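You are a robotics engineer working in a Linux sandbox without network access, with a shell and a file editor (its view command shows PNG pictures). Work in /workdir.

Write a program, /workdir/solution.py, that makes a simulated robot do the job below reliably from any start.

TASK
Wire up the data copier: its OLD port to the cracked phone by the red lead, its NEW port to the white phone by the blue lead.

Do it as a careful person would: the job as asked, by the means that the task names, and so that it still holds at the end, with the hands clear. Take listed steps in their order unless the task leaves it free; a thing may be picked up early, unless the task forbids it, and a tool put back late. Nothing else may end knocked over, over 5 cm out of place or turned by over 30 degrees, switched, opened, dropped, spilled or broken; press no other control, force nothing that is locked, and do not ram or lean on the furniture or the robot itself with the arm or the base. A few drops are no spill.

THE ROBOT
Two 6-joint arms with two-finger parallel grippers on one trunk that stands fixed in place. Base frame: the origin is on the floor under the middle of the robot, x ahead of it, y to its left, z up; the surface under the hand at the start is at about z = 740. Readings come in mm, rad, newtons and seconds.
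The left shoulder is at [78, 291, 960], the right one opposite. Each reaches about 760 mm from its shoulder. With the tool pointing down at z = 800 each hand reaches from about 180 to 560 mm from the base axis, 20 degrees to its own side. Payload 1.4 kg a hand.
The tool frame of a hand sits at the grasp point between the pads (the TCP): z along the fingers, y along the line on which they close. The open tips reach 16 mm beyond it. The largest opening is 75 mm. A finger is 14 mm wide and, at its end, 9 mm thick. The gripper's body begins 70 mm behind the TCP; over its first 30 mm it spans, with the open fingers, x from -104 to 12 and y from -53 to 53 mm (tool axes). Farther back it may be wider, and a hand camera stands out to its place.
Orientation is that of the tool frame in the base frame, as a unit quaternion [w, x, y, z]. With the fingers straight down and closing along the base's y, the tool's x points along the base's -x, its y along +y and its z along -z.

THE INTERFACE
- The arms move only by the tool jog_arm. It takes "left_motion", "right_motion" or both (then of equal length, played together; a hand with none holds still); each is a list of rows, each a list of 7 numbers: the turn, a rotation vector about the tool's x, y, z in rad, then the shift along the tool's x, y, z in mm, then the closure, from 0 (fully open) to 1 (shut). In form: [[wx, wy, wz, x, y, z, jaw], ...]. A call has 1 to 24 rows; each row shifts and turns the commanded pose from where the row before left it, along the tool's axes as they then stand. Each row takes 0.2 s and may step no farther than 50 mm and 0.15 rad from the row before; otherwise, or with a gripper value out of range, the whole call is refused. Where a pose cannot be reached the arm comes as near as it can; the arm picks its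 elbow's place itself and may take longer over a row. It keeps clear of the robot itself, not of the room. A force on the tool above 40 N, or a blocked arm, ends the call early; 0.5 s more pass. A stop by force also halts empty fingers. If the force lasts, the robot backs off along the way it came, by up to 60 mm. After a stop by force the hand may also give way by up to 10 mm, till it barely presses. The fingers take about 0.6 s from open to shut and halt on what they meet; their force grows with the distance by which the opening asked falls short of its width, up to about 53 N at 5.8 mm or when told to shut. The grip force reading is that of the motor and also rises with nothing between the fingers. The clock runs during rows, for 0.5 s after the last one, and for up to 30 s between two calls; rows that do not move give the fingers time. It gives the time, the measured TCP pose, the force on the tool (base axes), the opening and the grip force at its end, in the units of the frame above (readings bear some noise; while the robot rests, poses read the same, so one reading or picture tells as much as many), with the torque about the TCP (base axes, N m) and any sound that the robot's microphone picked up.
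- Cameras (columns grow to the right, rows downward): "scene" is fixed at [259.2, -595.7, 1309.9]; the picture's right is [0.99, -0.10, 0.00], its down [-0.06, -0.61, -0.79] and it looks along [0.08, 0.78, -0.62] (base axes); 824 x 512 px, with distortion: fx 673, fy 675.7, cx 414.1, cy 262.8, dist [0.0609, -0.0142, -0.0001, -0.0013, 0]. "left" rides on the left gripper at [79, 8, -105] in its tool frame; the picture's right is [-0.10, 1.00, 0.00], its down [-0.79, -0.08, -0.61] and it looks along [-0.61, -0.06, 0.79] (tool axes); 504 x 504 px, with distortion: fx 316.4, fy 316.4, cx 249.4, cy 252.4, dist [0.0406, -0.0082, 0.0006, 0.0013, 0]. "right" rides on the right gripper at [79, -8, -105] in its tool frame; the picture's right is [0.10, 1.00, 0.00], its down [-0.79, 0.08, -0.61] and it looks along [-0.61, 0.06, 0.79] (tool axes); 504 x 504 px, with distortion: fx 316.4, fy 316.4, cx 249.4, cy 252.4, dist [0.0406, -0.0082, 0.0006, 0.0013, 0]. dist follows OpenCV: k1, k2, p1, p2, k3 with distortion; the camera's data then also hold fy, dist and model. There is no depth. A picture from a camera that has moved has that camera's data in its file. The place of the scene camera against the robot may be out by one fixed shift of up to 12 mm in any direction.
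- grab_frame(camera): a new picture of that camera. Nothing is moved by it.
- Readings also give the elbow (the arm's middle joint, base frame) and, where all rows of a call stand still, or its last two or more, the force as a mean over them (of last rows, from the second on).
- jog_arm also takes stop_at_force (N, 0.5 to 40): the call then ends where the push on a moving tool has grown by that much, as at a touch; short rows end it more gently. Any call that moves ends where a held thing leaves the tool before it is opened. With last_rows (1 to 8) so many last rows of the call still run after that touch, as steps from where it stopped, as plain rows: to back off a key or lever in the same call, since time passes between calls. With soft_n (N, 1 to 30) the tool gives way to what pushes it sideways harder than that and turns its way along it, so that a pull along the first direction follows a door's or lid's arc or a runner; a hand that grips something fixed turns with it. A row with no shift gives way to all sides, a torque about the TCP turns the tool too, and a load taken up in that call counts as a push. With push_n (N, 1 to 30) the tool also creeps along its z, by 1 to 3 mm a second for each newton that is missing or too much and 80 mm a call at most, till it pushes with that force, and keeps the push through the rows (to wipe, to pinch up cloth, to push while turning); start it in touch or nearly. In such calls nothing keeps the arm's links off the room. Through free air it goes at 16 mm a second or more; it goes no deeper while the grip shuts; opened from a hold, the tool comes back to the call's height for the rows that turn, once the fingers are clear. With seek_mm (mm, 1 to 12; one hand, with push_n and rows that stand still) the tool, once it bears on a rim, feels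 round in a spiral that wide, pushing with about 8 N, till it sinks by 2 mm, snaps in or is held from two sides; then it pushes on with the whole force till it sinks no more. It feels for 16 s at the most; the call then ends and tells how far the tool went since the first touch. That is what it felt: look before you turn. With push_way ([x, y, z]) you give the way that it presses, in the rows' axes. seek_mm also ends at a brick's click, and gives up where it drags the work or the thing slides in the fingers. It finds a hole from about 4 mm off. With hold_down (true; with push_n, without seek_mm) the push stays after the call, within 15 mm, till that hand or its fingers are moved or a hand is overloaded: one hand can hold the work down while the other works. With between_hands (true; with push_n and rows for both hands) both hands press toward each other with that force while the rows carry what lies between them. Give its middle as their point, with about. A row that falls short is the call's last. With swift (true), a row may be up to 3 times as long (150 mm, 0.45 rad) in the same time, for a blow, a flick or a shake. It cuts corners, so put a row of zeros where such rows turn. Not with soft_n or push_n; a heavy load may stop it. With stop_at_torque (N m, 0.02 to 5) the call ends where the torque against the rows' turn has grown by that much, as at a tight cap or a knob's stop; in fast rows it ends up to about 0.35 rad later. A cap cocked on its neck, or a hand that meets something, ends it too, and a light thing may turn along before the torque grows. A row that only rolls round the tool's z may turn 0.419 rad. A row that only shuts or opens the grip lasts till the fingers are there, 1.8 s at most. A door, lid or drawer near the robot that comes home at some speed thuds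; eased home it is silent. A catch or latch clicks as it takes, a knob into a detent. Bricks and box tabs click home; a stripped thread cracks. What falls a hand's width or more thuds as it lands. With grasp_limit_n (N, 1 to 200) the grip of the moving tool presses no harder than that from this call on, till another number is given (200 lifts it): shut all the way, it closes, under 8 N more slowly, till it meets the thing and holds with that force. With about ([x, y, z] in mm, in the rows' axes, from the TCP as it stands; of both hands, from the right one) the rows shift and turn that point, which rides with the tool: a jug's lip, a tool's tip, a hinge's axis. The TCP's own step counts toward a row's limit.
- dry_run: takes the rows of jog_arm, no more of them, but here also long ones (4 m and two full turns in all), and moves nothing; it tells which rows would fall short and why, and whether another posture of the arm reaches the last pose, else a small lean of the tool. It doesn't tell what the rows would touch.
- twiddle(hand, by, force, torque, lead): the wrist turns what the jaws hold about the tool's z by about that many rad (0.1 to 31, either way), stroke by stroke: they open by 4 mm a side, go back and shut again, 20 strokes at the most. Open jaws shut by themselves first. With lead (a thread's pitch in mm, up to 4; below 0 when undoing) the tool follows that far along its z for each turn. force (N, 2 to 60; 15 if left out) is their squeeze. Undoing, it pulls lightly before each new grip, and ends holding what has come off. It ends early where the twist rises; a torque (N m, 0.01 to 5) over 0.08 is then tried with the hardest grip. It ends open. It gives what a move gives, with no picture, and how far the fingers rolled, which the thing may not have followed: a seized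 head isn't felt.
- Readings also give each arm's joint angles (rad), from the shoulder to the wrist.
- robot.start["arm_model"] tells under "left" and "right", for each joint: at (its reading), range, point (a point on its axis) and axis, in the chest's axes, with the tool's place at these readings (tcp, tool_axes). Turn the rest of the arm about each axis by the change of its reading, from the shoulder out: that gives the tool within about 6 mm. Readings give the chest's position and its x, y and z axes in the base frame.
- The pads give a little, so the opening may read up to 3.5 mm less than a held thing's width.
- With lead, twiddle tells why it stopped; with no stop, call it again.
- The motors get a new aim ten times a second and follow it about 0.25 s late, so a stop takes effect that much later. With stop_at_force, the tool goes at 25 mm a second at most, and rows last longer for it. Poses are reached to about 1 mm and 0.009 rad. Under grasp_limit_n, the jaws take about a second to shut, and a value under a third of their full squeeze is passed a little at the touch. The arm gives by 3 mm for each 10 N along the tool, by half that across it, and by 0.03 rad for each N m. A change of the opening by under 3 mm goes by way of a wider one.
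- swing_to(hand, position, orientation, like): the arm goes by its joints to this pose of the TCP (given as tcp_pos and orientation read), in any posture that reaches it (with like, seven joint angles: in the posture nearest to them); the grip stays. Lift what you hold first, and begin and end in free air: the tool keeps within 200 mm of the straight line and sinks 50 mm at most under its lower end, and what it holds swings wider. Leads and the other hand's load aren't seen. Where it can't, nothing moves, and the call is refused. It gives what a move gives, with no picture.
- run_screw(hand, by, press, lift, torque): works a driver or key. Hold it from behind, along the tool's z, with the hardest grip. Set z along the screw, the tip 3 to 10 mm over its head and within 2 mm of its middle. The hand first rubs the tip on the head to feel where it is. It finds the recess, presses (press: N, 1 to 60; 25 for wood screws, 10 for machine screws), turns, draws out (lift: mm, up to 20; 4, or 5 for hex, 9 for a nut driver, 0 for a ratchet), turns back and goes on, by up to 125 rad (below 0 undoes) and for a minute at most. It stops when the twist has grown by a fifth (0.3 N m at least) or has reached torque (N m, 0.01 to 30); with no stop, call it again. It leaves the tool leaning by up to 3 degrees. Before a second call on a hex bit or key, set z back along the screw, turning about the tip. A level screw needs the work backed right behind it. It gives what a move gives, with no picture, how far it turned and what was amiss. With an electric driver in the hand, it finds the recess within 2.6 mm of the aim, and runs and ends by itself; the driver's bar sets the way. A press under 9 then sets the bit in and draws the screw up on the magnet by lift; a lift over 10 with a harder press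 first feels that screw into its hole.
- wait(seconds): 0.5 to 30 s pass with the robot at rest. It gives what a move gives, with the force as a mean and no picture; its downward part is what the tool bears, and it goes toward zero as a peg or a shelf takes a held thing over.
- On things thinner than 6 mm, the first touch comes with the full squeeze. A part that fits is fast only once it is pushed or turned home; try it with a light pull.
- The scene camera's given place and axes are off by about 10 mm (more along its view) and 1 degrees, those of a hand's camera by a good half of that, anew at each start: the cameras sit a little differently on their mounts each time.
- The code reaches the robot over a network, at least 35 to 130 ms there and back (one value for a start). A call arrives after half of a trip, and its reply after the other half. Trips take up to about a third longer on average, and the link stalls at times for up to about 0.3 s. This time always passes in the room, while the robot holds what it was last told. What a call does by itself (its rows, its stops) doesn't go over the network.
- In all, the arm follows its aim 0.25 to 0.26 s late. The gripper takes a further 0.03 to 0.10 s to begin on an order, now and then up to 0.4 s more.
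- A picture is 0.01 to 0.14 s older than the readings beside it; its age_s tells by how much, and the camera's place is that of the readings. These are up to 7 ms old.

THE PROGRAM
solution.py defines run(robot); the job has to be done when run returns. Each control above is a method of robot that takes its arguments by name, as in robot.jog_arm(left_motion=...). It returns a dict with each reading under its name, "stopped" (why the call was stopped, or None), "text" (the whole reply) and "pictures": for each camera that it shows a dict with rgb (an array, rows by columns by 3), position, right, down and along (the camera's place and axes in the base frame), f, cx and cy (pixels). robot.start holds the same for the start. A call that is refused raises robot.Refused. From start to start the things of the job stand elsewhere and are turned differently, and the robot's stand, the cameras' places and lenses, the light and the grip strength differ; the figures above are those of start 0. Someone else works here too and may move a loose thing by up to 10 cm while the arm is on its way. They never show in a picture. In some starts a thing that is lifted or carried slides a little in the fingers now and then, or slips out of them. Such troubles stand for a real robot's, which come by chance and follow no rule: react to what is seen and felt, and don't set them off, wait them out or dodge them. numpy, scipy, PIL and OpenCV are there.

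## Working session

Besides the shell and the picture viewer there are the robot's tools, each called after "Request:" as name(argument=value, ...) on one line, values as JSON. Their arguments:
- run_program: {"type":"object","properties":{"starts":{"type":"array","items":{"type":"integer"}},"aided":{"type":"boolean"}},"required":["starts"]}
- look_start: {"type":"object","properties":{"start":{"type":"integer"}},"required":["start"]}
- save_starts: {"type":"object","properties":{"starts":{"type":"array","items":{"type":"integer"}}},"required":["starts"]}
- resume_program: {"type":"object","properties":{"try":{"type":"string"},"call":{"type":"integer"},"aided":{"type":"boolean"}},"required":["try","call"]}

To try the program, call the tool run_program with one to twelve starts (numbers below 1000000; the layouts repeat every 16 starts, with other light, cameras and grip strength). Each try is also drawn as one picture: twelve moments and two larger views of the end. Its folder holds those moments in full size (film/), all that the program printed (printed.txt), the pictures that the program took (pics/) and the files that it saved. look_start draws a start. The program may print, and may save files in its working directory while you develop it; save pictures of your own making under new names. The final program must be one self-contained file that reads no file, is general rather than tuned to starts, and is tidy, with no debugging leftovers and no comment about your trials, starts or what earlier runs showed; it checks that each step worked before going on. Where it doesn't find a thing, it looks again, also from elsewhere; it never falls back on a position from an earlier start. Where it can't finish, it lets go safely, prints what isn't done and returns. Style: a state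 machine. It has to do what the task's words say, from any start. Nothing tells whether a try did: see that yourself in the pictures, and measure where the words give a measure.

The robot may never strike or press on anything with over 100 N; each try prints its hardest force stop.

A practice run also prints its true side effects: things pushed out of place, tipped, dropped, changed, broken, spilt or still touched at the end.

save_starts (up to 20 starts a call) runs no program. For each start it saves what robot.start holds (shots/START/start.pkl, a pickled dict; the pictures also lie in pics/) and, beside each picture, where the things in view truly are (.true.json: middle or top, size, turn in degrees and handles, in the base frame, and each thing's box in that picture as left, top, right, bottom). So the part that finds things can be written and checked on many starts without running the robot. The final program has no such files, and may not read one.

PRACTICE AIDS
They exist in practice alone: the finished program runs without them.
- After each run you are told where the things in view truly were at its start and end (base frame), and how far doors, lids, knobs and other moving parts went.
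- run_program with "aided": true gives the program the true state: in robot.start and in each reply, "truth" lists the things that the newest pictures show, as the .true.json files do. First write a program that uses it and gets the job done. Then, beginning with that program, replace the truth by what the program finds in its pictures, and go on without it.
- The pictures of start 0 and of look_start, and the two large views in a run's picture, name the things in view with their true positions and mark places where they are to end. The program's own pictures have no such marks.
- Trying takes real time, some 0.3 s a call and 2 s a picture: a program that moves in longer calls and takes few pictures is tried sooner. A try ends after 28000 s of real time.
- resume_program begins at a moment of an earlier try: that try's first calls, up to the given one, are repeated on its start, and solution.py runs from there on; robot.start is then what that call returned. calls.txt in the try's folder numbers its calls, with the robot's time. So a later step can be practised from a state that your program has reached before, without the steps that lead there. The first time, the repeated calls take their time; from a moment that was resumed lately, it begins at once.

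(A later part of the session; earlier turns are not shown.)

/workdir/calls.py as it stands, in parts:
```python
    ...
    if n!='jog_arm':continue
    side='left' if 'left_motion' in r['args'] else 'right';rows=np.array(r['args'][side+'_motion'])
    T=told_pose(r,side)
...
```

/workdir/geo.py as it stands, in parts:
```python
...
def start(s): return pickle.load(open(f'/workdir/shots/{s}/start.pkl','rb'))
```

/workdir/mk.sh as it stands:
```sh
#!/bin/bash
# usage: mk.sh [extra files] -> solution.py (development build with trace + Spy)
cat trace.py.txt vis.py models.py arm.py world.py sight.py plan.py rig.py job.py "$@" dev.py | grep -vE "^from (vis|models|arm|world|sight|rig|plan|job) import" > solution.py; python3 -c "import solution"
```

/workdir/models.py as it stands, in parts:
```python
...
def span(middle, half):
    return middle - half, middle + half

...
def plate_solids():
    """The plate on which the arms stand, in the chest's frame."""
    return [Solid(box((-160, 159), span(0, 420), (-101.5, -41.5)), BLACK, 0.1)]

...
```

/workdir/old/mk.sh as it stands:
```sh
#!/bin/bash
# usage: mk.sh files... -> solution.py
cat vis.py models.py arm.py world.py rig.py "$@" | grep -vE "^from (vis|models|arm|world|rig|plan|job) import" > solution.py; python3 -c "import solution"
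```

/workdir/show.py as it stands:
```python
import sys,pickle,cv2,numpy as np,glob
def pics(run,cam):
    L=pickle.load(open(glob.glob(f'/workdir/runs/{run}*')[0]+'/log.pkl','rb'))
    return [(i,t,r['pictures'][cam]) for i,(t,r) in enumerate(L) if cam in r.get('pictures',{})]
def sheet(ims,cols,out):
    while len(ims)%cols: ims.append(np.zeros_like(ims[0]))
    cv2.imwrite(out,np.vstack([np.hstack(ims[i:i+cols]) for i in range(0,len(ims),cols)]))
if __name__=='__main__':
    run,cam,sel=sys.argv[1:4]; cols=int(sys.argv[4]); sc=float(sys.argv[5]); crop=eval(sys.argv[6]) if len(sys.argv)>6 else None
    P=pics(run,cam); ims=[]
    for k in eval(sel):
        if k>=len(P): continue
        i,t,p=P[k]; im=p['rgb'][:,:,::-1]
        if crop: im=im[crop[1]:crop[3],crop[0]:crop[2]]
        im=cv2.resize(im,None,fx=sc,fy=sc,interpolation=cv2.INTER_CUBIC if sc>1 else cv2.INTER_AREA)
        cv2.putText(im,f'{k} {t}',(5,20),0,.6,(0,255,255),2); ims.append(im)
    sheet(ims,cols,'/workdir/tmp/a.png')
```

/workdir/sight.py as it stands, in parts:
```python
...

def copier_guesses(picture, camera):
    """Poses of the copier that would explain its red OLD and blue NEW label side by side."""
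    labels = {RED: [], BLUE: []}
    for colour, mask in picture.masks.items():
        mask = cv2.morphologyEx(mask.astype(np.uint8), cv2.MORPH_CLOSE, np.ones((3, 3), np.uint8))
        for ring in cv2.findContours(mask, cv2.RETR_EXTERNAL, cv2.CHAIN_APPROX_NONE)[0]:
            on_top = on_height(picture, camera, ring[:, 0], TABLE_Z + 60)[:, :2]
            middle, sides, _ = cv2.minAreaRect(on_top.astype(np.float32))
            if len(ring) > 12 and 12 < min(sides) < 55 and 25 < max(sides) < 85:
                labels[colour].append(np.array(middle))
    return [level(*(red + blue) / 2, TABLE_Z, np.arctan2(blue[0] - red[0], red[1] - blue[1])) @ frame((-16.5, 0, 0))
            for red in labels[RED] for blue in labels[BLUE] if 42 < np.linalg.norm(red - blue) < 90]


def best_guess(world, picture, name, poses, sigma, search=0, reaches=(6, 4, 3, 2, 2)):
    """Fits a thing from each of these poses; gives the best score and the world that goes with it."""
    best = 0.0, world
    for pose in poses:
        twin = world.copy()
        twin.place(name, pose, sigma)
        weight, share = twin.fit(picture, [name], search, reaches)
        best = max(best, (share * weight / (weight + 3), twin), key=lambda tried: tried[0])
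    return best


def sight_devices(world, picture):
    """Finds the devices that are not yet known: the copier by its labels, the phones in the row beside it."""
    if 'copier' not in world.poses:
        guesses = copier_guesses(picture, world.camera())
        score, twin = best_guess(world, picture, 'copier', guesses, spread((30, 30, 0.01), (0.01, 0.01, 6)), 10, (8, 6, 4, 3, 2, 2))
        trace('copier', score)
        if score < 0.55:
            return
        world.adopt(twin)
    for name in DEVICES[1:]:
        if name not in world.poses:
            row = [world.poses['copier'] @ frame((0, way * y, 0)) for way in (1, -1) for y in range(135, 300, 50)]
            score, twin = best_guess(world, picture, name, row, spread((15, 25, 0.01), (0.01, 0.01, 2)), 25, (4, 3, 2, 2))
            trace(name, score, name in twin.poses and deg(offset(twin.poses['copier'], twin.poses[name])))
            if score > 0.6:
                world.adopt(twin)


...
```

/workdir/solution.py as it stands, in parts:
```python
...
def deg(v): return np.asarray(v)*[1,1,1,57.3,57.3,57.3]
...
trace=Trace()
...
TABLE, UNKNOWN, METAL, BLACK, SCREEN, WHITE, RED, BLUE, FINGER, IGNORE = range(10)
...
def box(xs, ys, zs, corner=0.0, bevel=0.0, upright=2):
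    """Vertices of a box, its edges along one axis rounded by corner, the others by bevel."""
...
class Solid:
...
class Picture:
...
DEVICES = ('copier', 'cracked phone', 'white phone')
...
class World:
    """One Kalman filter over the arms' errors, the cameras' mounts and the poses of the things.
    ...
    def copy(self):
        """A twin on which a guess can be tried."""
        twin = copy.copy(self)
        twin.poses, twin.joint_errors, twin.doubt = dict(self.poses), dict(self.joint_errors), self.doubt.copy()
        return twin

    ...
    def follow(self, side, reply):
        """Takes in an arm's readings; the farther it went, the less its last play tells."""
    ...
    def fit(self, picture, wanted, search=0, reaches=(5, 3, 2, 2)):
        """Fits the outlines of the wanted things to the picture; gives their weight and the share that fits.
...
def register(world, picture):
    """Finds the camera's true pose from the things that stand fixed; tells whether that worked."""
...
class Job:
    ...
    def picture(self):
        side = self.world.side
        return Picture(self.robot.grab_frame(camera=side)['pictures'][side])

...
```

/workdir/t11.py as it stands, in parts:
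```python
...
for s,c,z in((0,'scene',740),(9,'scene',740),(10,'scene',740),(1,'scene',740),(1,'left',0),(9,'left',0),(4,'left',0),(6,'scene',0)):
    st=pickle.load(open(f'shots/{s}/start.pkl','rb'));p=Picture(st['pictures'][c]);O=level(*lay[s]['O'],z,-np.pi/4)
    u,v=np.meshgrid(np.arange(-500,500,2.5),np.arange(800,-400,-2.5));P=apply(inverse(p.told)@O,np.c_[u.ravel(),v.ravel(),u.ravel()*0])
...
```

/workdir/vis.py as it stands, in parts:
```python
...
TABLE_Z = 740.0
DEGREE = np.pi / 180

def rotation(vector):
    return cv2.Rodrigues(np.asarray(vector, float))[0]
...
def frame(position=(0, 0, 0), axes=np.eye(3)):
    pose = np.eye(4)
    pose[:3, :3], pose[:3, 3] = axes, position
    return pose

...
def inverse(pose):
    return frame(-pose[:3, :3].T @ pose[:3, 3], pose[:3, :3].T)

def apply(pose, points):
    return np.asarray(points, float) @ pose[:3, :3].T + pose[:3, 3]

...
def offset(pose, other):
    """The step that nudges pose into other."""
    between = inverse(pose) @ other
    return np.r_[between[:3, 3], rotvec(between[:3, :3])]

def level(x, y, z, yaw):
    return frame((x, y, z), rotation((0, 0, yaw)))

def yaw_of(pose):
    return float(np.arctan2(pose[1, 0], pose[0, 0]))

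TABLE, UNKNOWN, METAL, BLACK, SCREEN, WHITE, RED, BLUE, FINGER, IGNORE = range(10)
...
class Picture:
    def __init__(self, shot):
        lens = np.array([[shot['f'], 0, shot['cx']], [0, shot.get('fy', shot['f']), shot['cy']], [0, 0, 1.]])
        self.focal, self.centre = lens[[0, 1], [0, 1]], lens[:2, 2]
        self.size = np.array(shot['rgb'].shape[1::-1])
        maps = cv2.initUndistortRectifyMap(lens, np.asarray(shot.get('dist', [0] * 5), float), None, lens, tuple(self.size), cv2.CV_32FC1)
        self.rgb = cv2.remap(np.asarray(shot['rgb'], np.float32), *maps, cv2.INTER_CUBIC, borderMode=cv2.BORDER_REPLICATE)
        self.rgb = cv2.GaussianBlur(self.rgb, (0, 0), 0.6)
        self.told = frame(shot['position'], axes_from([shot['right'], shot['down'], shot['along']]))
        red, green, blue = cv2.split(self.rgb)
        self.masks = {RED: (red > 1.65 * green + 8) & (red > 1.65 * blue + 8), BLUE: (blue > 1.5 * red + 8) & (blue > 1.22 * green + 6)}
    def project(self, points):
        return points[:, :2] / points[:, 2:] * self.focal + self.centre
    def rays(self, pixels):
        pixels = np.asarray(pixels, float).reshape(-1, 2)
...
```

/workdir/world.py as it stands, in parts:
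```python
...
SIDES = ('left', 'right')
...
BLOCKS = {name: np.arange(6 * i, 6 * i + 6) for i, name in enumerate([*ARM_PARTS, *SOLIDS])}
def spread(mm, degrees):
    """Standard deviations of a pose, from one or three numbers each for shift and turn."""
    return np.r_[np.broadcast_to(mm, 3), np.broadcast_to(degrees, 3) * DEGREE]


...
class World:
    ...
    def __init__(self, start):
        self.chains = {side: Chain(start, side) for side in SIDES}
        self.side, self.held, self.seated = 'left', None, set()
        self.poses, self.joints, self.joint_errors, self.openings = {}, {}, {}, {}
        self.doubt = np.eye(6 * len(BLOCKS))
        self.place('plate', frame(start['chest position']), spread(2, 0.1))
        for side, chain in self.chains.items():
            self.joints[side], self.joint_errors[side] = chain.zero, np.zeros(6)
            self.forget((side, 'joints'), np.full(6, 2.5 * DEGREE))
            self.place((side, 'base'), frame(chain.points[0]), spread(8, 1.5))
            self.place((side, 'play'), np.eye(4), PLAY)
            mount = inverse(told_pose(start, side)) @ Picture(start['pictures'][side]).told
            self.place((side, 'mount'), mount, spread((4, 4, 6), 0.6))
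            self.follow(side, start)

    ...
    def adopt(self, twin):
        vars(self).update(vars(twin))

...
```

```bash
cd /workdir && cat > t18.py <<'E'
from solution import *
import show,glob
ims=[]
for s in range(100,120):
    st=pickle.load(open(f'shots/{s}/start.pkl','rb'))
    ims.append(np.hstack([cv2.resize(st['pictures'][c]['rgb'][:,:,::-1],(252,252),interpolation=cv2.INTER_AREA) for c in('left','right')]));cv2.putText(ims[-1],str(s),(5,20),0,.6,(0,255,255),2)
show.sheet(ims,4,'tmp/a.png')
E
python3 t18.py
```

```text
(no output)
```

View /workdir/tmp/a.png

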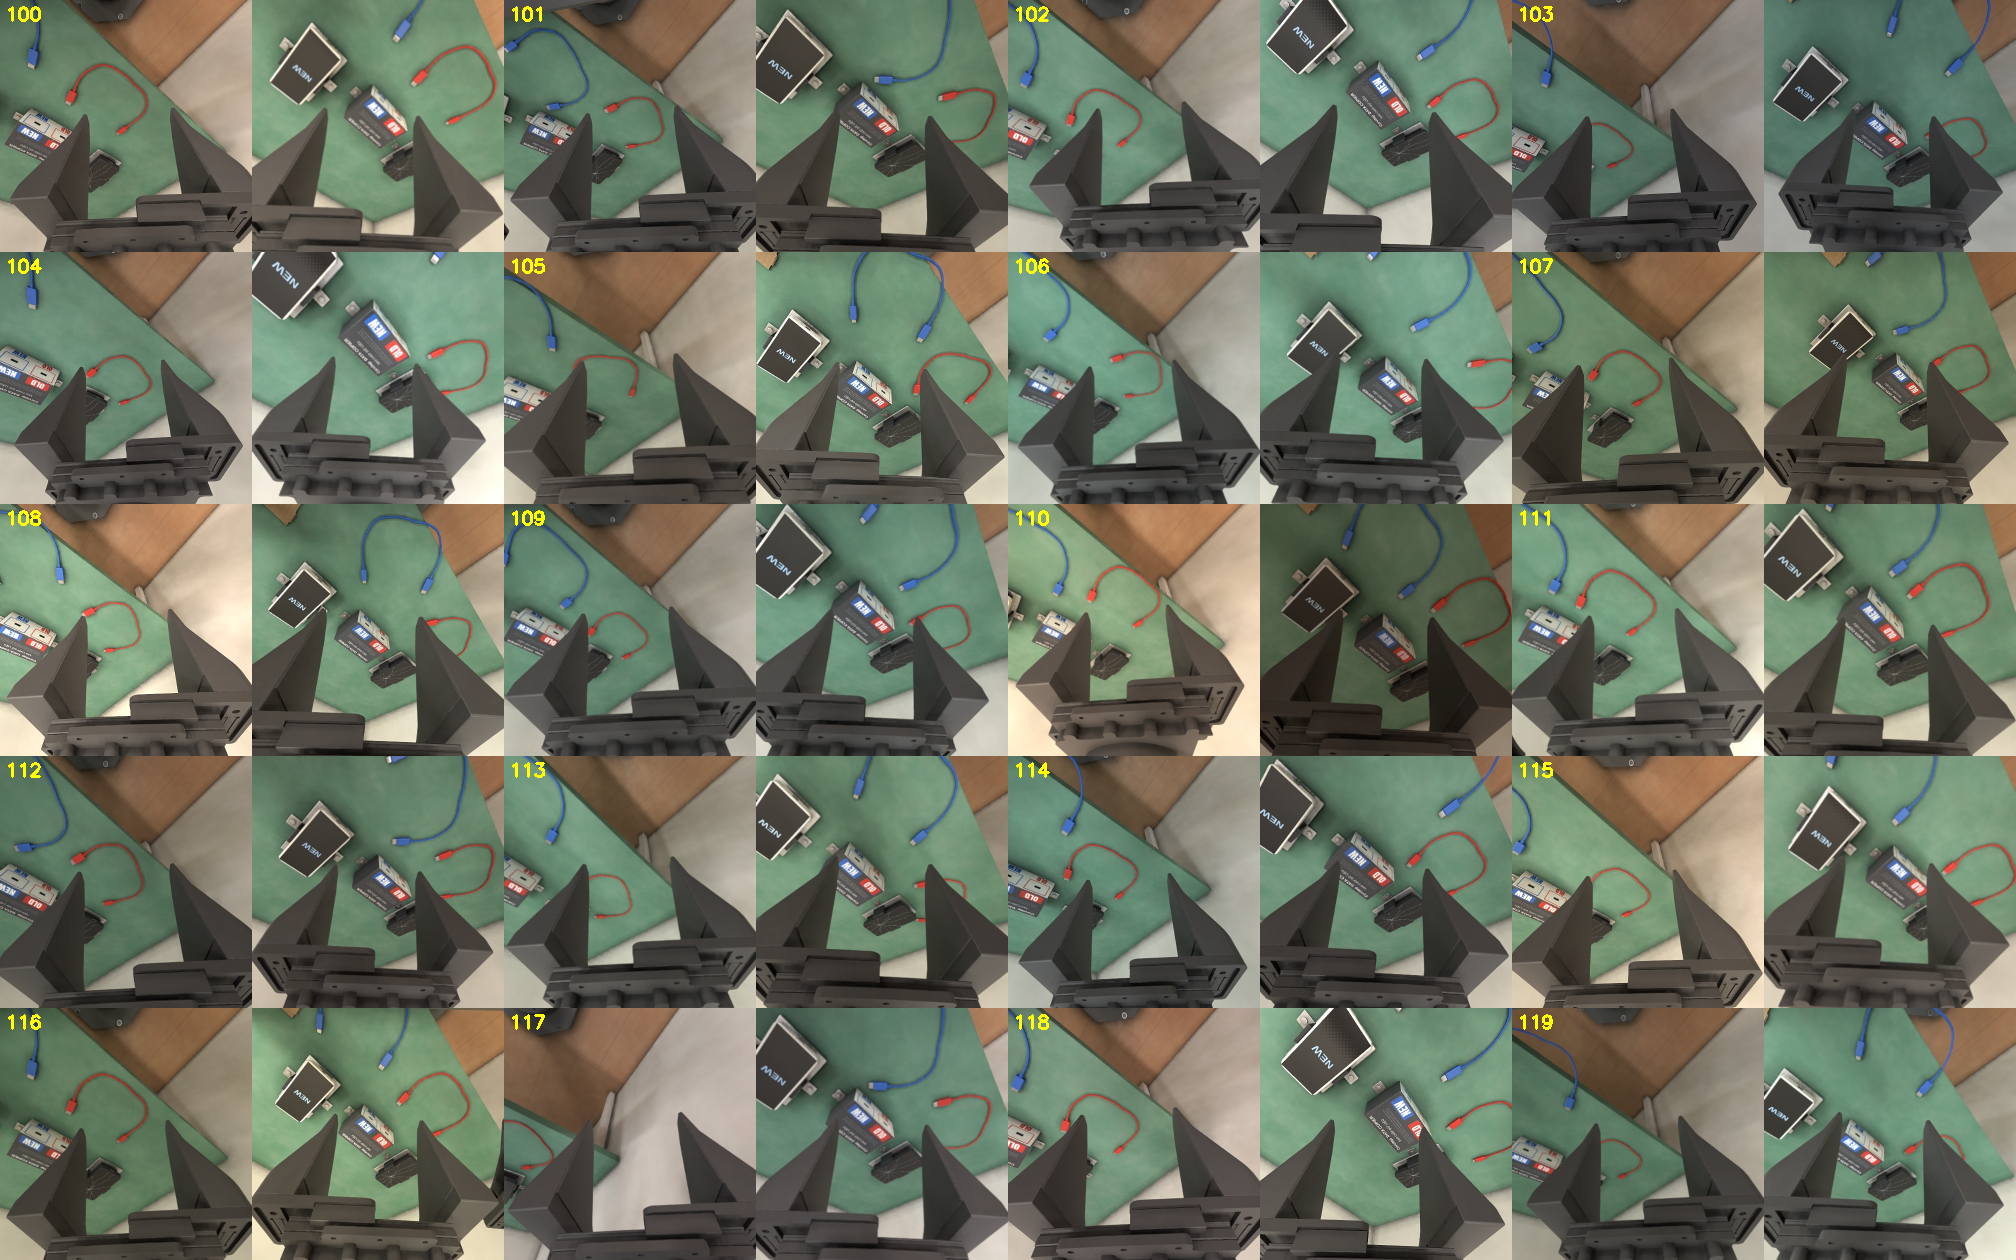

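```bash
cd /workdir && cat > t18.py <<'E'
from solution import *
import show,glob,json
np.set_printoptions(precision=2)
rows=[]
for s in [*range(16),*range(100,120)]:
    st=pickle.load(open(f'shots/{s}/start.pkl','rb'))
    for c in('left','right','scene'):
        p=Picture(st['pictures'][c]);r,g,b=cv2.split(p.rgb)
        t=(g>1.15*r)&(g>1.05*b)&(g>30);T=np.median(p.rgb[t],axis=0)
        o=[]
        for m in((r>1.8*g)&(r>1.6*b)&(r>60),(b>1.4*r)&(b>1.15*g)&(b>40)):
            m=cv2.erode(m.astype(np.uint8),np.ones((5,5),np.uint8))>0
            o.append(np.median(p.rgb[m],axis=0) if m.sum()>5 else np.full(3,np.nan))
        rows.append(np.r_[s,T,o[0],o[1],t.mean()])
    if s in(117,110,3):print(s,st['left_tcp_pos'],st['right_tcp_pos'],st['chest position'])
R=np.array(rows)
for n,k in(('table',1),('red',4),('blue',7)):
    X=R[:,k:k+3];print(n,'rgb',np.nanpercentile(X,[0,50,100],axis=0).round().tolist())
    print('  ratios r/g b/g',np.nanpercentile(X[:,[0,2]]/X[:,1:2],[0,5,50,95,100],axis=0).T)
    Y=X/R[:,1:4]*np.median(R[:,1:4],axis=0);print('  normalised',np.nanpercentile(Y[:,[0,2]]/Y[:,1:2],[0,5,50,95,100],axis=0).T)
print(np.percentile(R[:,-1],[0,5,50]))
E
python3 t18.py
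```

```text
3 [264.2, 67.6, 980.2] [295.8, -154.8, 980.4] [-0.2, -0.2, 961.7]
110 [297.3, 150.4, 1005.2] [320.7, -99.7, 980.4] [0.5, -0.4, 960.6]
117 [272.9, 443.4, 977.8] [304.2, -135.1, 979.3] [0.1, 0.5, 959.0]
table rgb [[71.0, 89.0, 66.0], [99.0, 131.0, 106.0], [138.0, 174.0, 141.0]]
  ratios r/g b/g [[0.68 0.71 0.76 0.8  0.84]
 [0.73 0.76 0.81 0.86 0.9 ]]
  normalised [[0.76 0.76 0.76 0.76 0.76]
 [0.81 0.81 0.81 0.81 0.81]]
red rgb [[90.0, 43.0, 35.0], [199.0, 64.0, 56.0], [254.0, 89.0, 80.0]]
  ratios r/g b/g [[2.01 2.53 3.04 3.31 3.37]
 [0.78 0.8  0.86 0.93 0.97]]
  normalised [[1.97 2.48 3.05 3.22 3.29]
 [0.79 0.84 0.86 0.89 0.91]]
blue rgb [[44.0, 70.0, 107.0], [69.0, 101.0, 171.0], [102.0, 143.0, 228.0]]
  ratios r/g b/g [[0.59 0.61 0.67 0.74 0.79]
 [1.46 1.54 1.68 1.77 1.82]]
  normalised [[0.62 0.63 0.66 0.73 0.76]
 [1.49 1.57 1.67 1.75 1.77]]
[0.06 0.22 0.33]
```

```bash
cd /workdir && python3 - <<'E'
import re
s=open('sight.py').read()
a=s.index('def copier_guesses');b=s.index('def best_guess')
s=s[:a]+'''def copier_guesses(picture, camera):
    """Poses of the copier that would explain its red OLD and blue NEW label side by side, the best first."""
    cell, found = 4.0, []
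    grid = np.stack([*np.mgrid[-120:121, -120:121] * cell, np.full((241, 241), 60.0)], axis=-1)
    for yaw in np.arange(36) * np.pi / 18:
        table = level(450, -80, TABLE_Z, yaw)
        seen = apply(inverse(camera) @ table, grid.reshape(-1, 3))
        pixels = np.where(seen[:, 2:] > 50, picture.project(seen), -9).reshape(241, 241, 2).astype(np.float32)
        red, blue = (cv2.blur(cv2.remap(picture.masks[colour].astype(np.float32), pixels, None, cv2.INTER_LINEAR), (13, 7))
                     for colour in (RED, BLUE))
        pairs = np.roll(red, -8, axis=1) * np.roll(blue, 8, axis=1)
        best = np.unravel_index(pairs.argmax(), pairs.shape)
        found.append((pairs[best], table @ frame((grid[best][0] - 16.5, grid[best][1], 0))))
    guesses = []
    for score, pose in sorted(found, key=lambda guess: -guess[0]):
        if score > 0.04 and all(np.linalg.norm(offset(pose, other) * (1, 1, 0, 0, 0, 50)) > 35 for other in guesses):
            guesses.append(pose)
    return guesses[:3]


'''+s[b:]
open('sight.py','w').write(s)
s=open('vis.py').read()
s=s.replace('''        self.told = frame(shot''','''        red, green, blue = cv2.split(self.rgb)
        table = (green > 1.12 * red) & (green > 1.05 * blue) & (green > 25)
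        if table.mean() > 0.03:
            self.rgb *= TABLE_COLOUR / np.median(self.rgb[table], axis=0)
        self.told = frame(shot''')
s=s.replace("DEGREE = np.pi / 180\n","DEGREE = np.pi / 180\nTABLE_COLOUR = np.array([99, 131, 106], np.float32)  # pictures are balanced so that the green table looks like this\n")
open('vis.py','w').write(s)
E
./mk.sh; cat > t19.py <<'E'
from solution import *
import show,time
LY=pickle.load(open('tmp/layouts2.pkl','rb'));print(LY[0] if not isinstance(LY,dict) else list(LY.items())[0])
trace.__class__.__call__=lambda s,*a:None
for s in [*range(16),*range(100,120)]:
    st=pickle.load(open(f'shots/{s}/start.pkl','rb'));O=np.array(LY[s%16]['O'])[:2];out=[]
    for c in('scene','left','right'):
        p=Picture(st['pictures'][c]);t=time.time();G=copier_guesses(p,p.told);t=time.time()-t
        out.append(f"{c} {len(G)} "+(f"{G[0][:2,3]-O} {yaw_of(G[0])*57.3+45:.0f}" if G else ''))
        if c!='scene':
            w=World(st);w.side=c;h=w.fit(p,['hand'],15);sight_devices(w,p)
            out.append(f"hand {h[1]:.2f} "+''.join(n[0] for n in DEVICES if n in w.poses))
    print(s,*[o.ljust(26 if o[0]!='h' else 14) for o in out],round(t,2))
E
python3 t19.py
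```

```text
(0, {'O': array([445.3, -90.9]), 'wide red plug': (395.0, 28.0, -61.0), 'small red plug': (539.0, 83.0, -79.0), 'wide blue plug': (362.0, -83.0, -86.0), 'small blue plug': (211.0, -116.0, -68.0)})Traceback (most recent call last):
  File "/workdir/t19.py", line 11, in <module>
    w=World(st);w.side=c;h=w.fit(p,['hand'],15);sight_devices(w,p)
  File "/workdir/solution.py", line 392, in __init__
    self.chains = {side: Chain(start, side) for side in SIDES}
                         ~~~~~^^^^^^^^^^^^^
  File "/workdir/solution.py", line 307, in __init__
    model = start['arm_model'][side]
            ~~~~~^^^^^^^^^^^^^
KeyError: 'arm_model'
```

```bash
cd /workdir && cat t14.py t13.py; python3 - <<'E'
import pickle
st=pickle.load(open('/workdir/shots/100/start.pkl','rb'));print(st.keys())
E
```

```text
from solution import *
lay=pickle.load(open('tmp/layouts2.pkl','rb'));st=pickle.load(open('runs/006_start0/log.pkl','rb'))[0][1]
def mk(s):
    w=World(st);w.joints['right']=np.array([-1.6, 0.35, 1.2, 1.3, 1.57, 0.0]);O=level(*lay[s]['O'],740,-np.pi/4)
    for n,y in zip(DEVICES,(0,185,-185)):w.poses[n]=O@frame((0,y,0))
    return w
if __name__=='__main__':
  print(mk(0).chains['right'].limits.round(2).T)
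  for s in (6,8,2,13):
    w=mk(s);n='small blue plug';print(s,w.port(n)[:3,3])
    for g in grips(SMALL):
        if g.side=='left':
            w.joints['right']=np.array([-1.6, 0.35, 1.2, 1.3, 1.57, 0.0]);continue
        home=w.port(n)@g.tool;before=w.port(n)@frame((-24,0,0))@g.tool
        B=obstacles(w,g.side,n);o=[]
        for T in (home,before,raised(home,40)):
            q,m=w.joints_for(g.side,T);lo,hi=w.chains[g.side].limits.T
            o.append(f"hc {hand_clearance(B,T,28):5.1f} ac {arm_clearance(w,B,g.side,q):5.1f} sp {np.minimum(q-lo,hi-q).min():5.2f} m{m:.0f}")
        print('  ',round(np.degrees(np.arcsin(-g.tool[2,0]))),' | '.join(o),np.array2string(q,precision=2))
from solution import *
import time
lay=pickle.load(open('tmp/layouts2.pkl','rb'));st=pickle.load(open('runs/006_start0/log.pkl','rb'))[0][1]
def gs(g):
    if g is None:return 'none'
    T=g.tool;return f"{g.side[0]}{round(np.degrees(np.arcsin(-T[2,0])))}"+(f"/{round(np.degrees(np.arctan2(-T[0,1],T[1,1])))}" if T[1,1]<.99 else '')
for s in range(16):
    w=World(st);w.joints['right']=np.array([-1.6, 0.35, 1.2, 1.3, 1.57, 0.0]);O=level(*lay[s]['O'],740,-np.pi/4);t0=time.time()
    for n,y in zip(DEVICES,(0,185,-185)):w.poses[n]=O@frame((0,y,0))
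    out=[]
    for n,p in PLUGS.items():
        x,y,a=lay[s][n];P=level(x,y,744,a*DEGREE)@frame(((p.kind.length+8-p.kind.shell_length)/2,0,0))
        D=direct_grips(w,n);g=choose_grip(w,n,P);d=g is not None and can_insert(w,n,g)
        out.append(gs(g)+('' if d else '*')+(' ['+','.join(map(gs,D))+']' if n=='small blue plug' or len(D)<3 else ''))
        if g is None and n=='small blue plug':T=tow_pose(w,last,n,P[:3,3]);out.append(f'tow {T is not None and T[:3,3].round()}')
        last=g
    print(s,' | '.join(out),round(time.time()-t0,1))
print(w.tool('right')[:3])
dict_keys(['stopped', 'text', 't', 'left_tcp_pos', 'left_orientation', 'left_contact_force', 'left_ft_torque', 'left_width', 'left_gripper_force', 'left_joint angles', 'left_elbow', 'right_tcp_pos', 'right_orientation', 'right_contact_force', 'right_ft_torque', 'right_width', 'right_gripper_force', 'right_joint angles', 'right_elbow', 'chest position', 'chest axes', 'pictures'])
```

```bash
cd /workdir && sed -i "s|O=np.array(LY\[s%16\]|st['arm_model']=AM;O=np.array(LY[s%16]|; s|^trace.__class__|AM=pickle.load(open('runs/006_start0/log.pkl','rb'))[0][1]['arm_model']\ntrace.__class__|" t19.py && sed -i "s|w=World(st);w.side=c;|w=World(st);w.side=c;w.poses[c,'play']=inverse(w.tool())@told_pose(st,c);|" t19.py && python3 t19.py
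```

```text
(0, {'O': array([445.3, -90.9]), 'wide red plug': (395.0, 28.0, -61.0), 'small red plug': (539.0, 83.0, -79.0), 'wide blue plug': (362.0, -83.0, -86.0), 'small blue plug': (211.0, -116.0, -68.0)})
0 scene 3 [7.  8.2] -5       left 3 [-101.3   83.6] 25  hand 0.56 cc   right 2 [-11.6  -1.5] 5    hand 0.49 ccw  0.21
1 scene 1 [18.3 10.5] -5     left 0                     hand 0.97      right 1 [0.9 6.3] -5       hand 0.88 ccw  0.2
2 scene 3 [-14.9  -5.1] 5    left 2 [13.8 -8.3] 5       hand 0.85 ccw  right 2 [1.1 7.6] 5        hand 0.87 ccw  0.32
3 scene 2 [-21.5   6.2] 5    left 1 [-11.1 -15.4] -5    hand 0.91 ccw  right 1 [28.2 21.9] 5      hand 0.90 ccw  0.31
4 scene 1 [-8.4  6.4] -5     left 2 [-148.4   63.1] -15 hand 0.97 cc   right 1 [13.6 30. ] -5     hand 0.90 ccw  0.3
5 scene 2 [-13.   -2.7] -5   left 0                     hand 0.42      right 2 [-11.9 -14.7] 5    hand 0.88 ccw  0.28
6 scene 1 [-5.6 -4. ] -5     left 0                     hand 0.93      right 1 [ 8.3 -8. ] -5     hand 0.92 ccw  0.2
7 scene 2 [ 4.4 -5.1] -5     left 0                     hand 0.25      right 1 [21.5 10.9] 5      hand 0.30 ccw  0.3
8 scene 1 [6.5 3.6] -5       left 0                     hand 0.60      right 1 [-8.9 -9.3] -5     hand 0.98 ccw  0.19
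9 scene 3 [12.3 15.7] -5     left 1 [16.1  3.6] 5       hand 0.88 cc   right 1 [24.4 38.4] 5      hand 0.64 ccw  0.35
10 scene 1 [26.  18.3] 5      left 0                     hand 0.56      right 1 [ 0.4 18.9] 5      hand 0.80 ccw  0.31
11 scene 2 [ -9.6 -17.3] -5   left 0                     hand 0.90      right 1 [-5.1  2.2] -5     hand 0.79 ccw  0.27
12 scene 1 [-8.2 -3.5] 5      left 1 [ 23.  -34.9] 5     hand 0.99 c    right 1 [8.2 3.6] 5        hand 0.94 ccw  0.3
13 scene 2 [ 7.2 24.1] -5     left 1 [-16.9 111.1] -25   hand 0.91      right 2 [-19.8 -12.5] 5    hand 0.90 ccw  0.26
14 scene 3 [-189.2  155. ] 25 left 1 [-156.1   70.6] 25  hand 0.97      right 1 [-11.3 -45.7] -5   hand 0.89 ccw  0.31
15 scene 3 [5.3 3. ] -5       left 1 [-5.5  9.6] -5      hand 0.92 ccw  right 2 [ 8.8 11.2] -5     hand 0.89 ccw  0.22
100 scene 3 [-3.1 -4.6] 5      left 2 [  8.6 -26.3] -5    hand 0.96 cc   right 1 [17.  25.5] 5      hand 0.90 ccw  0.22
101 scene 1 [-0.8  7.6] -5     left 1 [20.9 -0.4] 5       hand 0.91 ccw  right 2 [-6.8 -8.5] 5      hand 0.90 ccw  0.3
102 scene 2 [-3.  -7.1] -5     left 1 [-48.4 113.8] -15   hand 1.00      right 1 [6.7 6.3] -5       hand 0.51 ccw  0.21
103 scene 1 [-0.3  6.6] -5     left 0                     hand 0.97      right 1 [ 9.7 15.5] 5      hand 0.83 ccw  0.2
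104 scene 2 [-0.2 -7.2] -5     left 1 [ -0.9 -14.9] 5     hand 0.38 ccw  right 1 [-5.8 -6.7] -5     hand 0.78 ccw  0.34
105 scene 1 [-9.5  4.2] 5      left 0                     hand 0.53      right 1 [27.5 35.8] 5      hand 0.91 ccw  0.21
106 scene 1 [-5.2 18.4] 5      left 1 [  1.8 -17.7] -5    hand 0.93 cc   right 1 [-0.8 16.6] -5     hand 0.80 ccw  0.25
107 scene 2 [-3.  -6.5] -5     left 0                     hand 0.61      right 1 [-5.6 -3.4] -5     hand 0.75 ccw  0.21
108 scene 1 [-9.6 10.3] -5     left 1 [ 39.8 -42.3] -5    hand 0.90 cc   right 1 [5.2 6.2] 5        hand 0.97 ccw  0.19
109 scene 3 [1.3 6.4] 5        left 2 [ 13.  -38.9] -5    hand 0.91 cc   right 1 [-16.7 -22.1] -5   hand 0.86 ccw  0.2
110 scene 3 [-10.9  -8.8] -5   left 1 [-159.8   72. ] 25  hand 0.98      right 2 [25.3 16.4] -5     hand 0.88 ccw  0.2
111 scene 3 [ 7.9 -0.1] -5     left 1 [-128.1   68.6] -5  hand 0.93      right 2 [8.3 5.5] -5       hand 0.91 ccw  0.2
112 scene 1 [ 2.8 -3.1] 5      left 3 [ 14.3 -37.8] -5    hand 0.88 cc   right 3 [-13.7 -10.2] 5    hand 0.91 ccw  0.24
113 scene 1 [-6.8 19.1] 5      left 0                     hand 0.99      right 1 [-7.3  9.9] -5     hand 0.92 ccw  0.21
114 scene 3 [-3.2  6.4] -5     left 2 [25.1 -7.3] 5       hand 0.16 cc   right 2 [1.1 7.6] 5        hand 0.86 ccw  0.2
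115 scene 2 [-1.6  5.1] 5      left 1 [ -9.1 -24.1] -5    hand 0.22 ccw  right 1 [ 8.7 17.3] 5      hand 0.85 ccw  0.19
116 scene 3 [-7.7 14.8] 5      left 2 [ 17.3 -24.3] -5    hand 0.94 cc   right 2 [18.6 39.8] 5      hand 0.94 ccw  0.33
117 scene 2 [-20.6 -12.6] 5    left 0                     hand 0.89      right 2 [-6.8 -8.5] 5      hand 0.82 ccw  0.33
118 scene 2 [13.8 -8.2] 5      left 1 [-52.8  97.4] -15   hand 0.95      right 1 [17.5 -0.3] -5     hand 0.89 ccw  0.22
119 scene 1 [16.6  5.1] -5     left 1 [  0.8 -13.3] -5    hand 0.97 c    right 1 [2.  6.3] 5        hand 0.97 ccw  0.33
```

```bash
cd /workdir && cat > t20.py <<'E'
from solution import *
import show,time,sys
AM=pickle.load(open('runs/006_start0/log.pkl','rb'))[0][1]['arm_model']
def draw(p):
    im=p.rgb[:,:,::-1].clip(0,255).astype(np.uint8).copy();im=cv2.resize(im,None,fx=2,fy=2)
    pts,e,sure=trace.last
    for (u,v),a,b in zip(pts['pixel'],e,sure):cv2.circle(im,(int(2*u+.5),int(2*v+.5)),1,(0,255,0) if abs(a)<1 and b>.3 else (0,0,255),-1)
    return im
if __name__=='__main__':
  ims=[]
  for s,c in((114,'left'),(115,'left'),(7,'left'),(7,'right'),(104,'left'),(0,'right')):
    st=pickle.load(open(f'shots/{s}/start.pkl','rb'));st['arm_model']=AM
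    p=Picture(st['pictures'][c]);w=World(st);w.side=c;M=w.poses[c,'mount'];h=w.fit(p,['hand'],15);print(s,c,h,deg(offset(M,w.poses[c,'mount'])),p.focal,M[:3,3])
    ims.append(cv2.resize(draw(p)[300:],None,fx=.66,fy=.66,interpolation=cv2.INTER_AREA))
  show.sheet(ims,3,'tmp/a.png')
E
python3 t20.py
```

```text
114 left (131.29999999999998, 0.15765422696115766) [-4.3 -1.8 -2.6  0.2 -0.2  0.2] [316.4 316.4] [  80.3    6.7 -105. ]
115 left (135.7, 0.21518054532056005) [ 0.5 -5.   2.6  0.4 -0.1 -0. ] [316.4 316.4] [  77.8    8.6 -105.2]
7 left (126.39999999999998, 0.2808544303797469) [-5.8  4.5 -0.6 -0.2 -0.4  0.6] [316.4 316.4] [  80.5    9.2 -105.4]
7 right (112.39999999999996, 0.3042704626334521) [-2.1 -3.4 -3.7 -0.1 -0.1 -0.2] [316.4 316.4] [  80.2   -8.1 -105.9]
104 left (130.7, 0.3733741392501911) [ 1.2 -5.1 -4.6  0.   0.5  0.1] [316.4 316.4] [  77.3    5.7 -105.6]
0 right (123.29999999999998, 0.4971613949716139) [-3.5  1.5 -5.7  0.1 -0.7 -0.3] [316.4 316.4] [  77.8   -7.7 -103.9]
```

View /workdir/tmp/a.png

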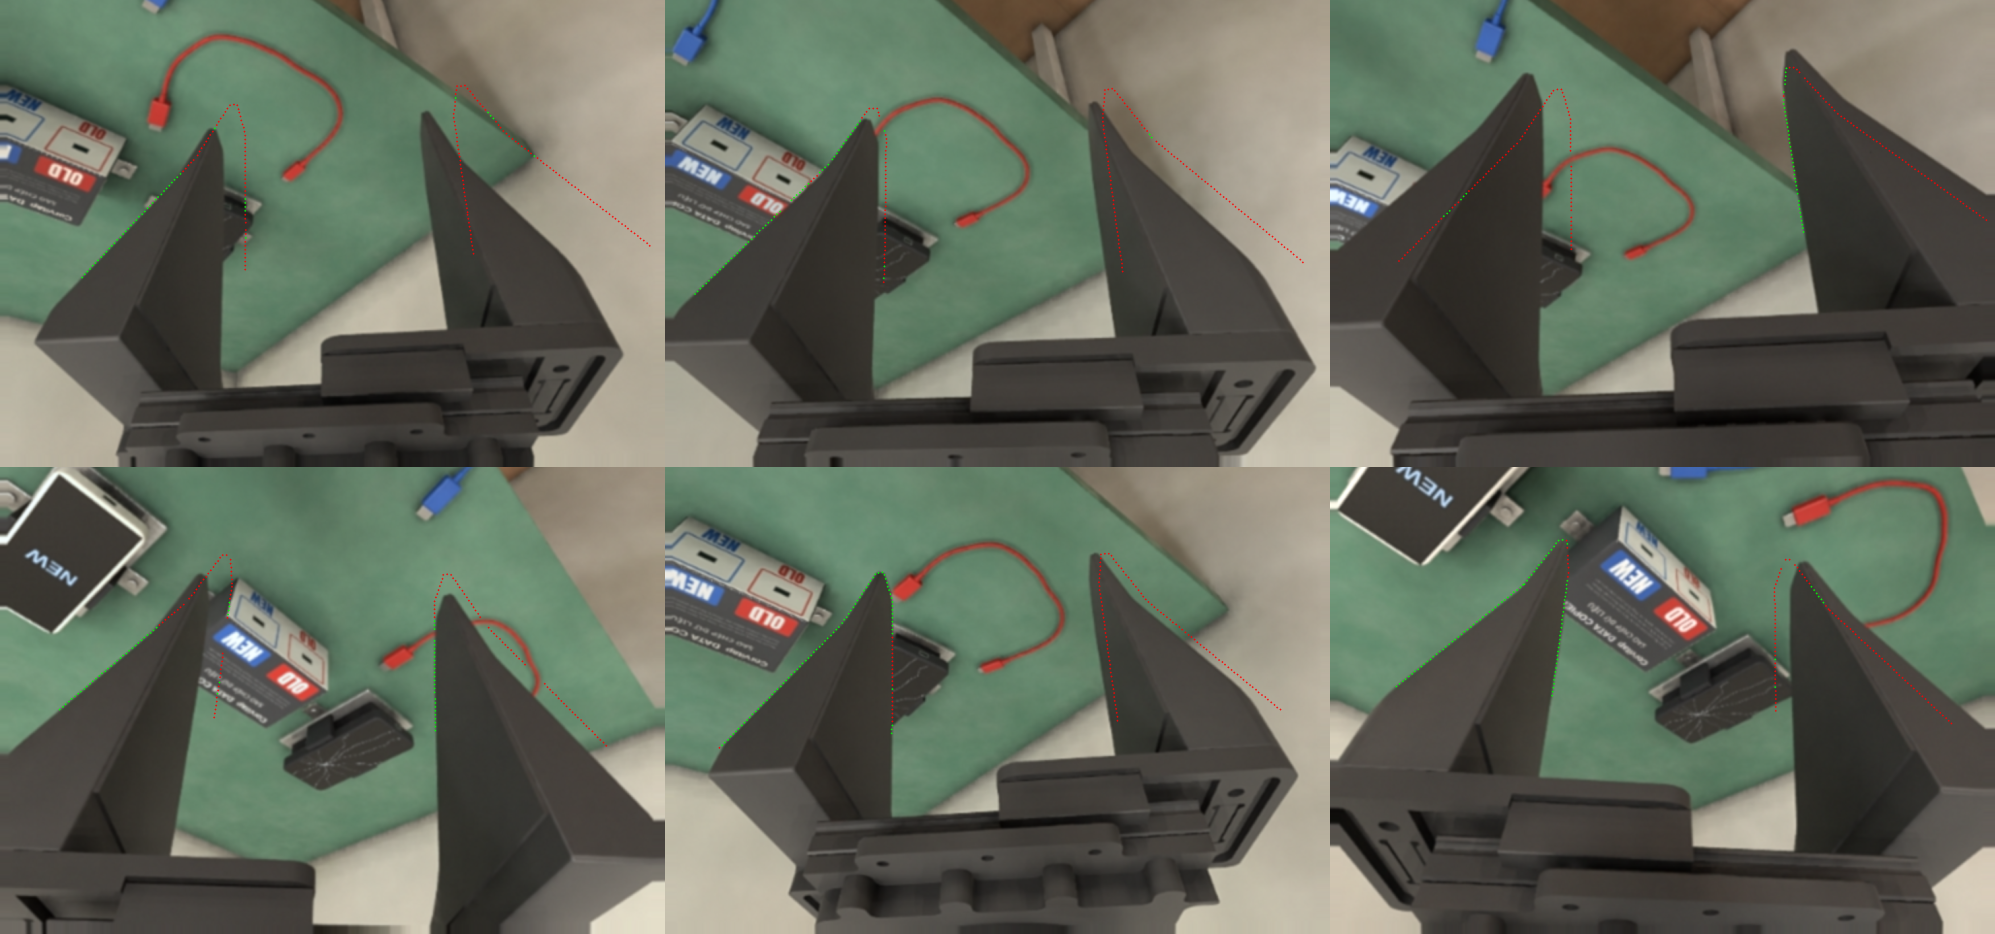

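```bash
cd /workdir && python3 - <<'E'
s=open('sight.py').read()
s=s.replace('''def sight_devices(world, picture):''','''def sight_hand(world, picture):
    """Finds how the camera truly sits on its hand from the outline of the fingers; tells whether that worked."""
    mount, tried = (world.side, 'mount'), []
    for depth in (0, 7, -7, 14, -14, 21, -21):
        twin = world.copy()
        twin.poses[mount] = world.poses[mount] @ frame((0, 0, depth))
        tried.append((twin.fit(picture, ['hand'], 55, (10, 6, 4, 3, 2, 2))[1], twin))
    share, twin = max(tried, key=lambda guess: guess[0])
    trace('hand', world.side, share, deg(offset(world.poses[mount], twin.poses[mount])))
    if share > 0.7:
        world.adopt(twin)
    return share > 0.7


def sight_devices(world, picture):''')
open('sight.py','w').write(s)
s=open('world.py').read()
s=s.replace("spread((4, 4, 6), 0.6))","spread((5, 5, 9), 0.6))")
open('world.py','w').write(s)
E
./mk.sh; cat > t21.py <<'E'
from solution import *
AM=pickle.load(open('runs/006_start0/log.pkl','rb'))[0][1]['arm_model'];R=[]
def rec(s,*a):R.append(np.r_[cur,a[2],a[3]])
trace.__class__.__call__=rec
for cur in [*range(16),*range(100,120)]:
    st=pickle.load(open(f'shots/{cur}/start.pkl','rb'));st['arm_model']=AM
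    for c in SIDES:
        p=Picture(st['pictures'][c]);w=World(st);w.side=c;t=time.time();sight_hand(w,p);t=time.time()-t
R=np.array(R);np.set_printoptions(precision=2);print(R[R[:,1].argsort()[:12]]);print(R.mean(0),R.std(0),np.abs(R).max(0),t);print(np.sqrt(np.diag(w.doubt))[BLOCKS[c,'mount']]*[1,1,1,57,57,57])
E
python3 t21.py
```

```text
[[ 10.     0.73   4.17   0.91 -10.52   1.31  -0.12  -0.7 ]
 [107.     0.77   0.11   1.51  -2.9    0.33   0.48   0.24]
 [104.     0.78  -0.34   1.58  -6.46   0.42   0.03   0.22]
 [ 11.     0.79  -0.18   0.63   9.64   0.08   0.03  -0.16]
 [ 10.     0.8   -2.28   0.74   4.96  -0.13   0.03  -0.41]
 [106.     0.82   1.79   3.14   0.67   0.35   0.19  -0.16]
 [103.     0.82  -4.84   0.6  -11.86   0.72   0.17  -0.12]
 [117.     0.83  -2.57  -4.27   4.4    0.13   0.1    0.17]
 [115.     0.85   0.13   4.42  -0.48   0.37   0.08   0.04]
 [  2.     0.85   4.58   0.86  -1.45   0.95   0.18  -0.06]
 [  5.     0.85   2.07   8.92   0.03  -0.1   -0.21  -0.5 ]
 [109.     0.86   5.07  -0.72  -1.09   0.33   0.3   -0.17]]
[64.17  0.91  0.33 -0.75  1.66  0.44  0.12  0.02] [50.96  0.06  3.44  3.76  6.44  0.34  0.23  0.31] [119.     1.     9.19   9.51  18.14   1.46   0.87   0.76] 1.0413672924041748
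[0.9  0.35 0.23 0.17 0.33 0.15]
```

```bash
cd /workdir && python3 - <<'E'
s=open('models.py').read()
s=s.replace('''    """The plate on which the arms stand, in the chest's frame."""
    return [Solid(box((-160, 159), span(0, 420), (-101.5, -41.5)), BLACK, 0.1)]''','''    """The plate on which the arms stand, in the chest's frame; its front is cut into pieces that fit into a view."""
    heights = (-101.5, -41.5)
    front = [Solid(box((145, 159), span(y, 35), heights), BLACK, 0.3) for y in range(-385, 420, 70)]
    return [Solid(box((-160, 145), span(0, 420), heights), BLACK, 0)] + front''')
open('models.py','w').write(s)
E
./mk.sh; cat > off.py <<'E'
import glob,sys
from solution import *
def replay(run,right_first=True):
    """Yields (picture index, world, picture) with the camera registered, for a logged run."""
    L=pickle.load(open(glob.glob(f'/workdir/runs/{run}*')[0]+'/log.pkl','rb'));st=L[0][1];w=World(st);k=0
    for s in SIDES[::-1]:
        w.side=s;p=Picture(st['pictures'][s]);sight_hand(w,p)
        if right_first:
            register(w,p);sight_devices(w,p);yield 0,w,p
    for n,r in L[1:]:
        if n=='jog_arm':w.follow('left' if 'left_motion' in r['args'] else 'right',r)
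        if n=='grab_frame':
            k+=1;s=r['args']['camera']
            if s=='scene':continue
            w.side=s;p=Picture(r['pictures'][s]);register(w,p)
            if not all(d in w.poses for d in DEVICES):sight_devices(w,p)
            yield k,w,p
def draw(p,sc=1):
    im=p.rgb[:,:,::-1].clip(0,255).astype(np.uint8).copy();im=cv2.resize(im,None,fx=sc,fy=sc)
    pts,e,sure=trace.last
    for (u,v),a,b in zip(pts['pixel'],e,sure):cv2.circle(im,(int(sc*(u+.5)),int(sc*(v+.5))),1,(0,255,0) if abs(a)<1 and b>.3 else (0,0,255),-1)
    return im
LY=pickle.load(open('tmp/layouts2.pkl','rb'))
E
cat > t22.py <<'E'
from off import *
import show
run=sys.argv[1];O=LY[int(run.split('start')[1])%16]['O'];ims=[];sel=eval(sys.argv[2])
for k,w,p in replay(run):
    pts=trace.last[0];m=pts['name']=='plate'
    print(k,w.side,trace.fit,'plate pts',m.sum(),np.abs(trace.last[1][m]).mean().round(1) if m.any() else '','copier',(inverse(w.poses['plate'])@w.poses['copier'])[:2,3]-O,round(yaw_of(w.poses['copier'])*57.3+45,1),np.sqrt(np.diag(w.doubt)[BLOCKS['copier']][:2]))
    if k in sel:ims.append(draw(p))
    if k>=max(sel):break
show.sheet(ims,4,'tmp/a.png')
E
python3 t22.py 016_start13 "[0,1,2,3,4,8,14]"
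```

```text
hand right 0.9027450980392158 [-5.4 -0.4  6.5  0.3  0.3  0.4]
copier 0.6711409395973155
cracked phone 0.8999999999999999 [ -0.1 185.3   0.    0.   -0.    0.3]
white phone 0.887550200803213 [ -0.5 185.1   0.    0.   -0.    0.3]
0 right None plate pts 0  copier [ 9.2 -2.3] 0.4 [8.2 9.8]
hand left 0.9807073954983923 [-3.5 -6.1  7.7  0.2 -0.  -0.3]
0 left (90, 321, 0.74) plate pts 0  copier [ 6.3 -1.3] 0.5 [6.9 8.7]
1 left (17, 627, 0.69) plate pts 0  copier [ 2.2 -1.5] 0.7 [6.1 8.2]
2 left (6, 630, 0.71) plate pts 0  copier [ 1.7 -1.5] 0.9 [6.1 8.1]
3 left (6, 577, 0.7) plate pts 0  copier [ 1.4 -1.4] 0.8 [6.  8.1]
4 left (6, 704, 0.73) plate pts 0  copier [ 1.3 -1.4] 0.9 [6. 8.]
5 left (6, 692, 0.73) plate pts 0  copier [ 1.6 -1.2] 0.8 [6. 8.]
6 left (6, 481, 0.68) plate pts 0  copier [ 1.6 -0.8] 0.9 [5.9 8. ]
7 left (6, 712, 0.81) plate pts 0  copier [ 1.4 -0.4] 0.9 [5.9 8. ]
8 left (6, 772, 0.82) plate pts 0  copier [ 0.9 -0.5] 0.9 [5.9 8. ]
9 left (6, 114, 0.77) plate pts 0  copier [ 0.9 -0.3] 0.9 [5.9 8. ]
10 left (6, 239, 0.74) plate pts 0  copier [ 0.7 -0.4] 0.9 [5.8 8. ]
11 left (7, 632, 0.84) plate pts 0  copier [ 0.8 -0.5] 0.9 [5.8 8. ]
12 left (7, 657, 0.66) plate pts 0  copier [ 1.8 -0.5] 0.8 [5.8 8. ]
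13 left (8, 992, 0.87) plate pts 0  copier [ 2.4 -0.4] 0.9 [5.8 7.9]
14 right (19, 857, 0.88) plate pts 0  copier [7.4 1.6] 1.3 [5.6 6.8]
```

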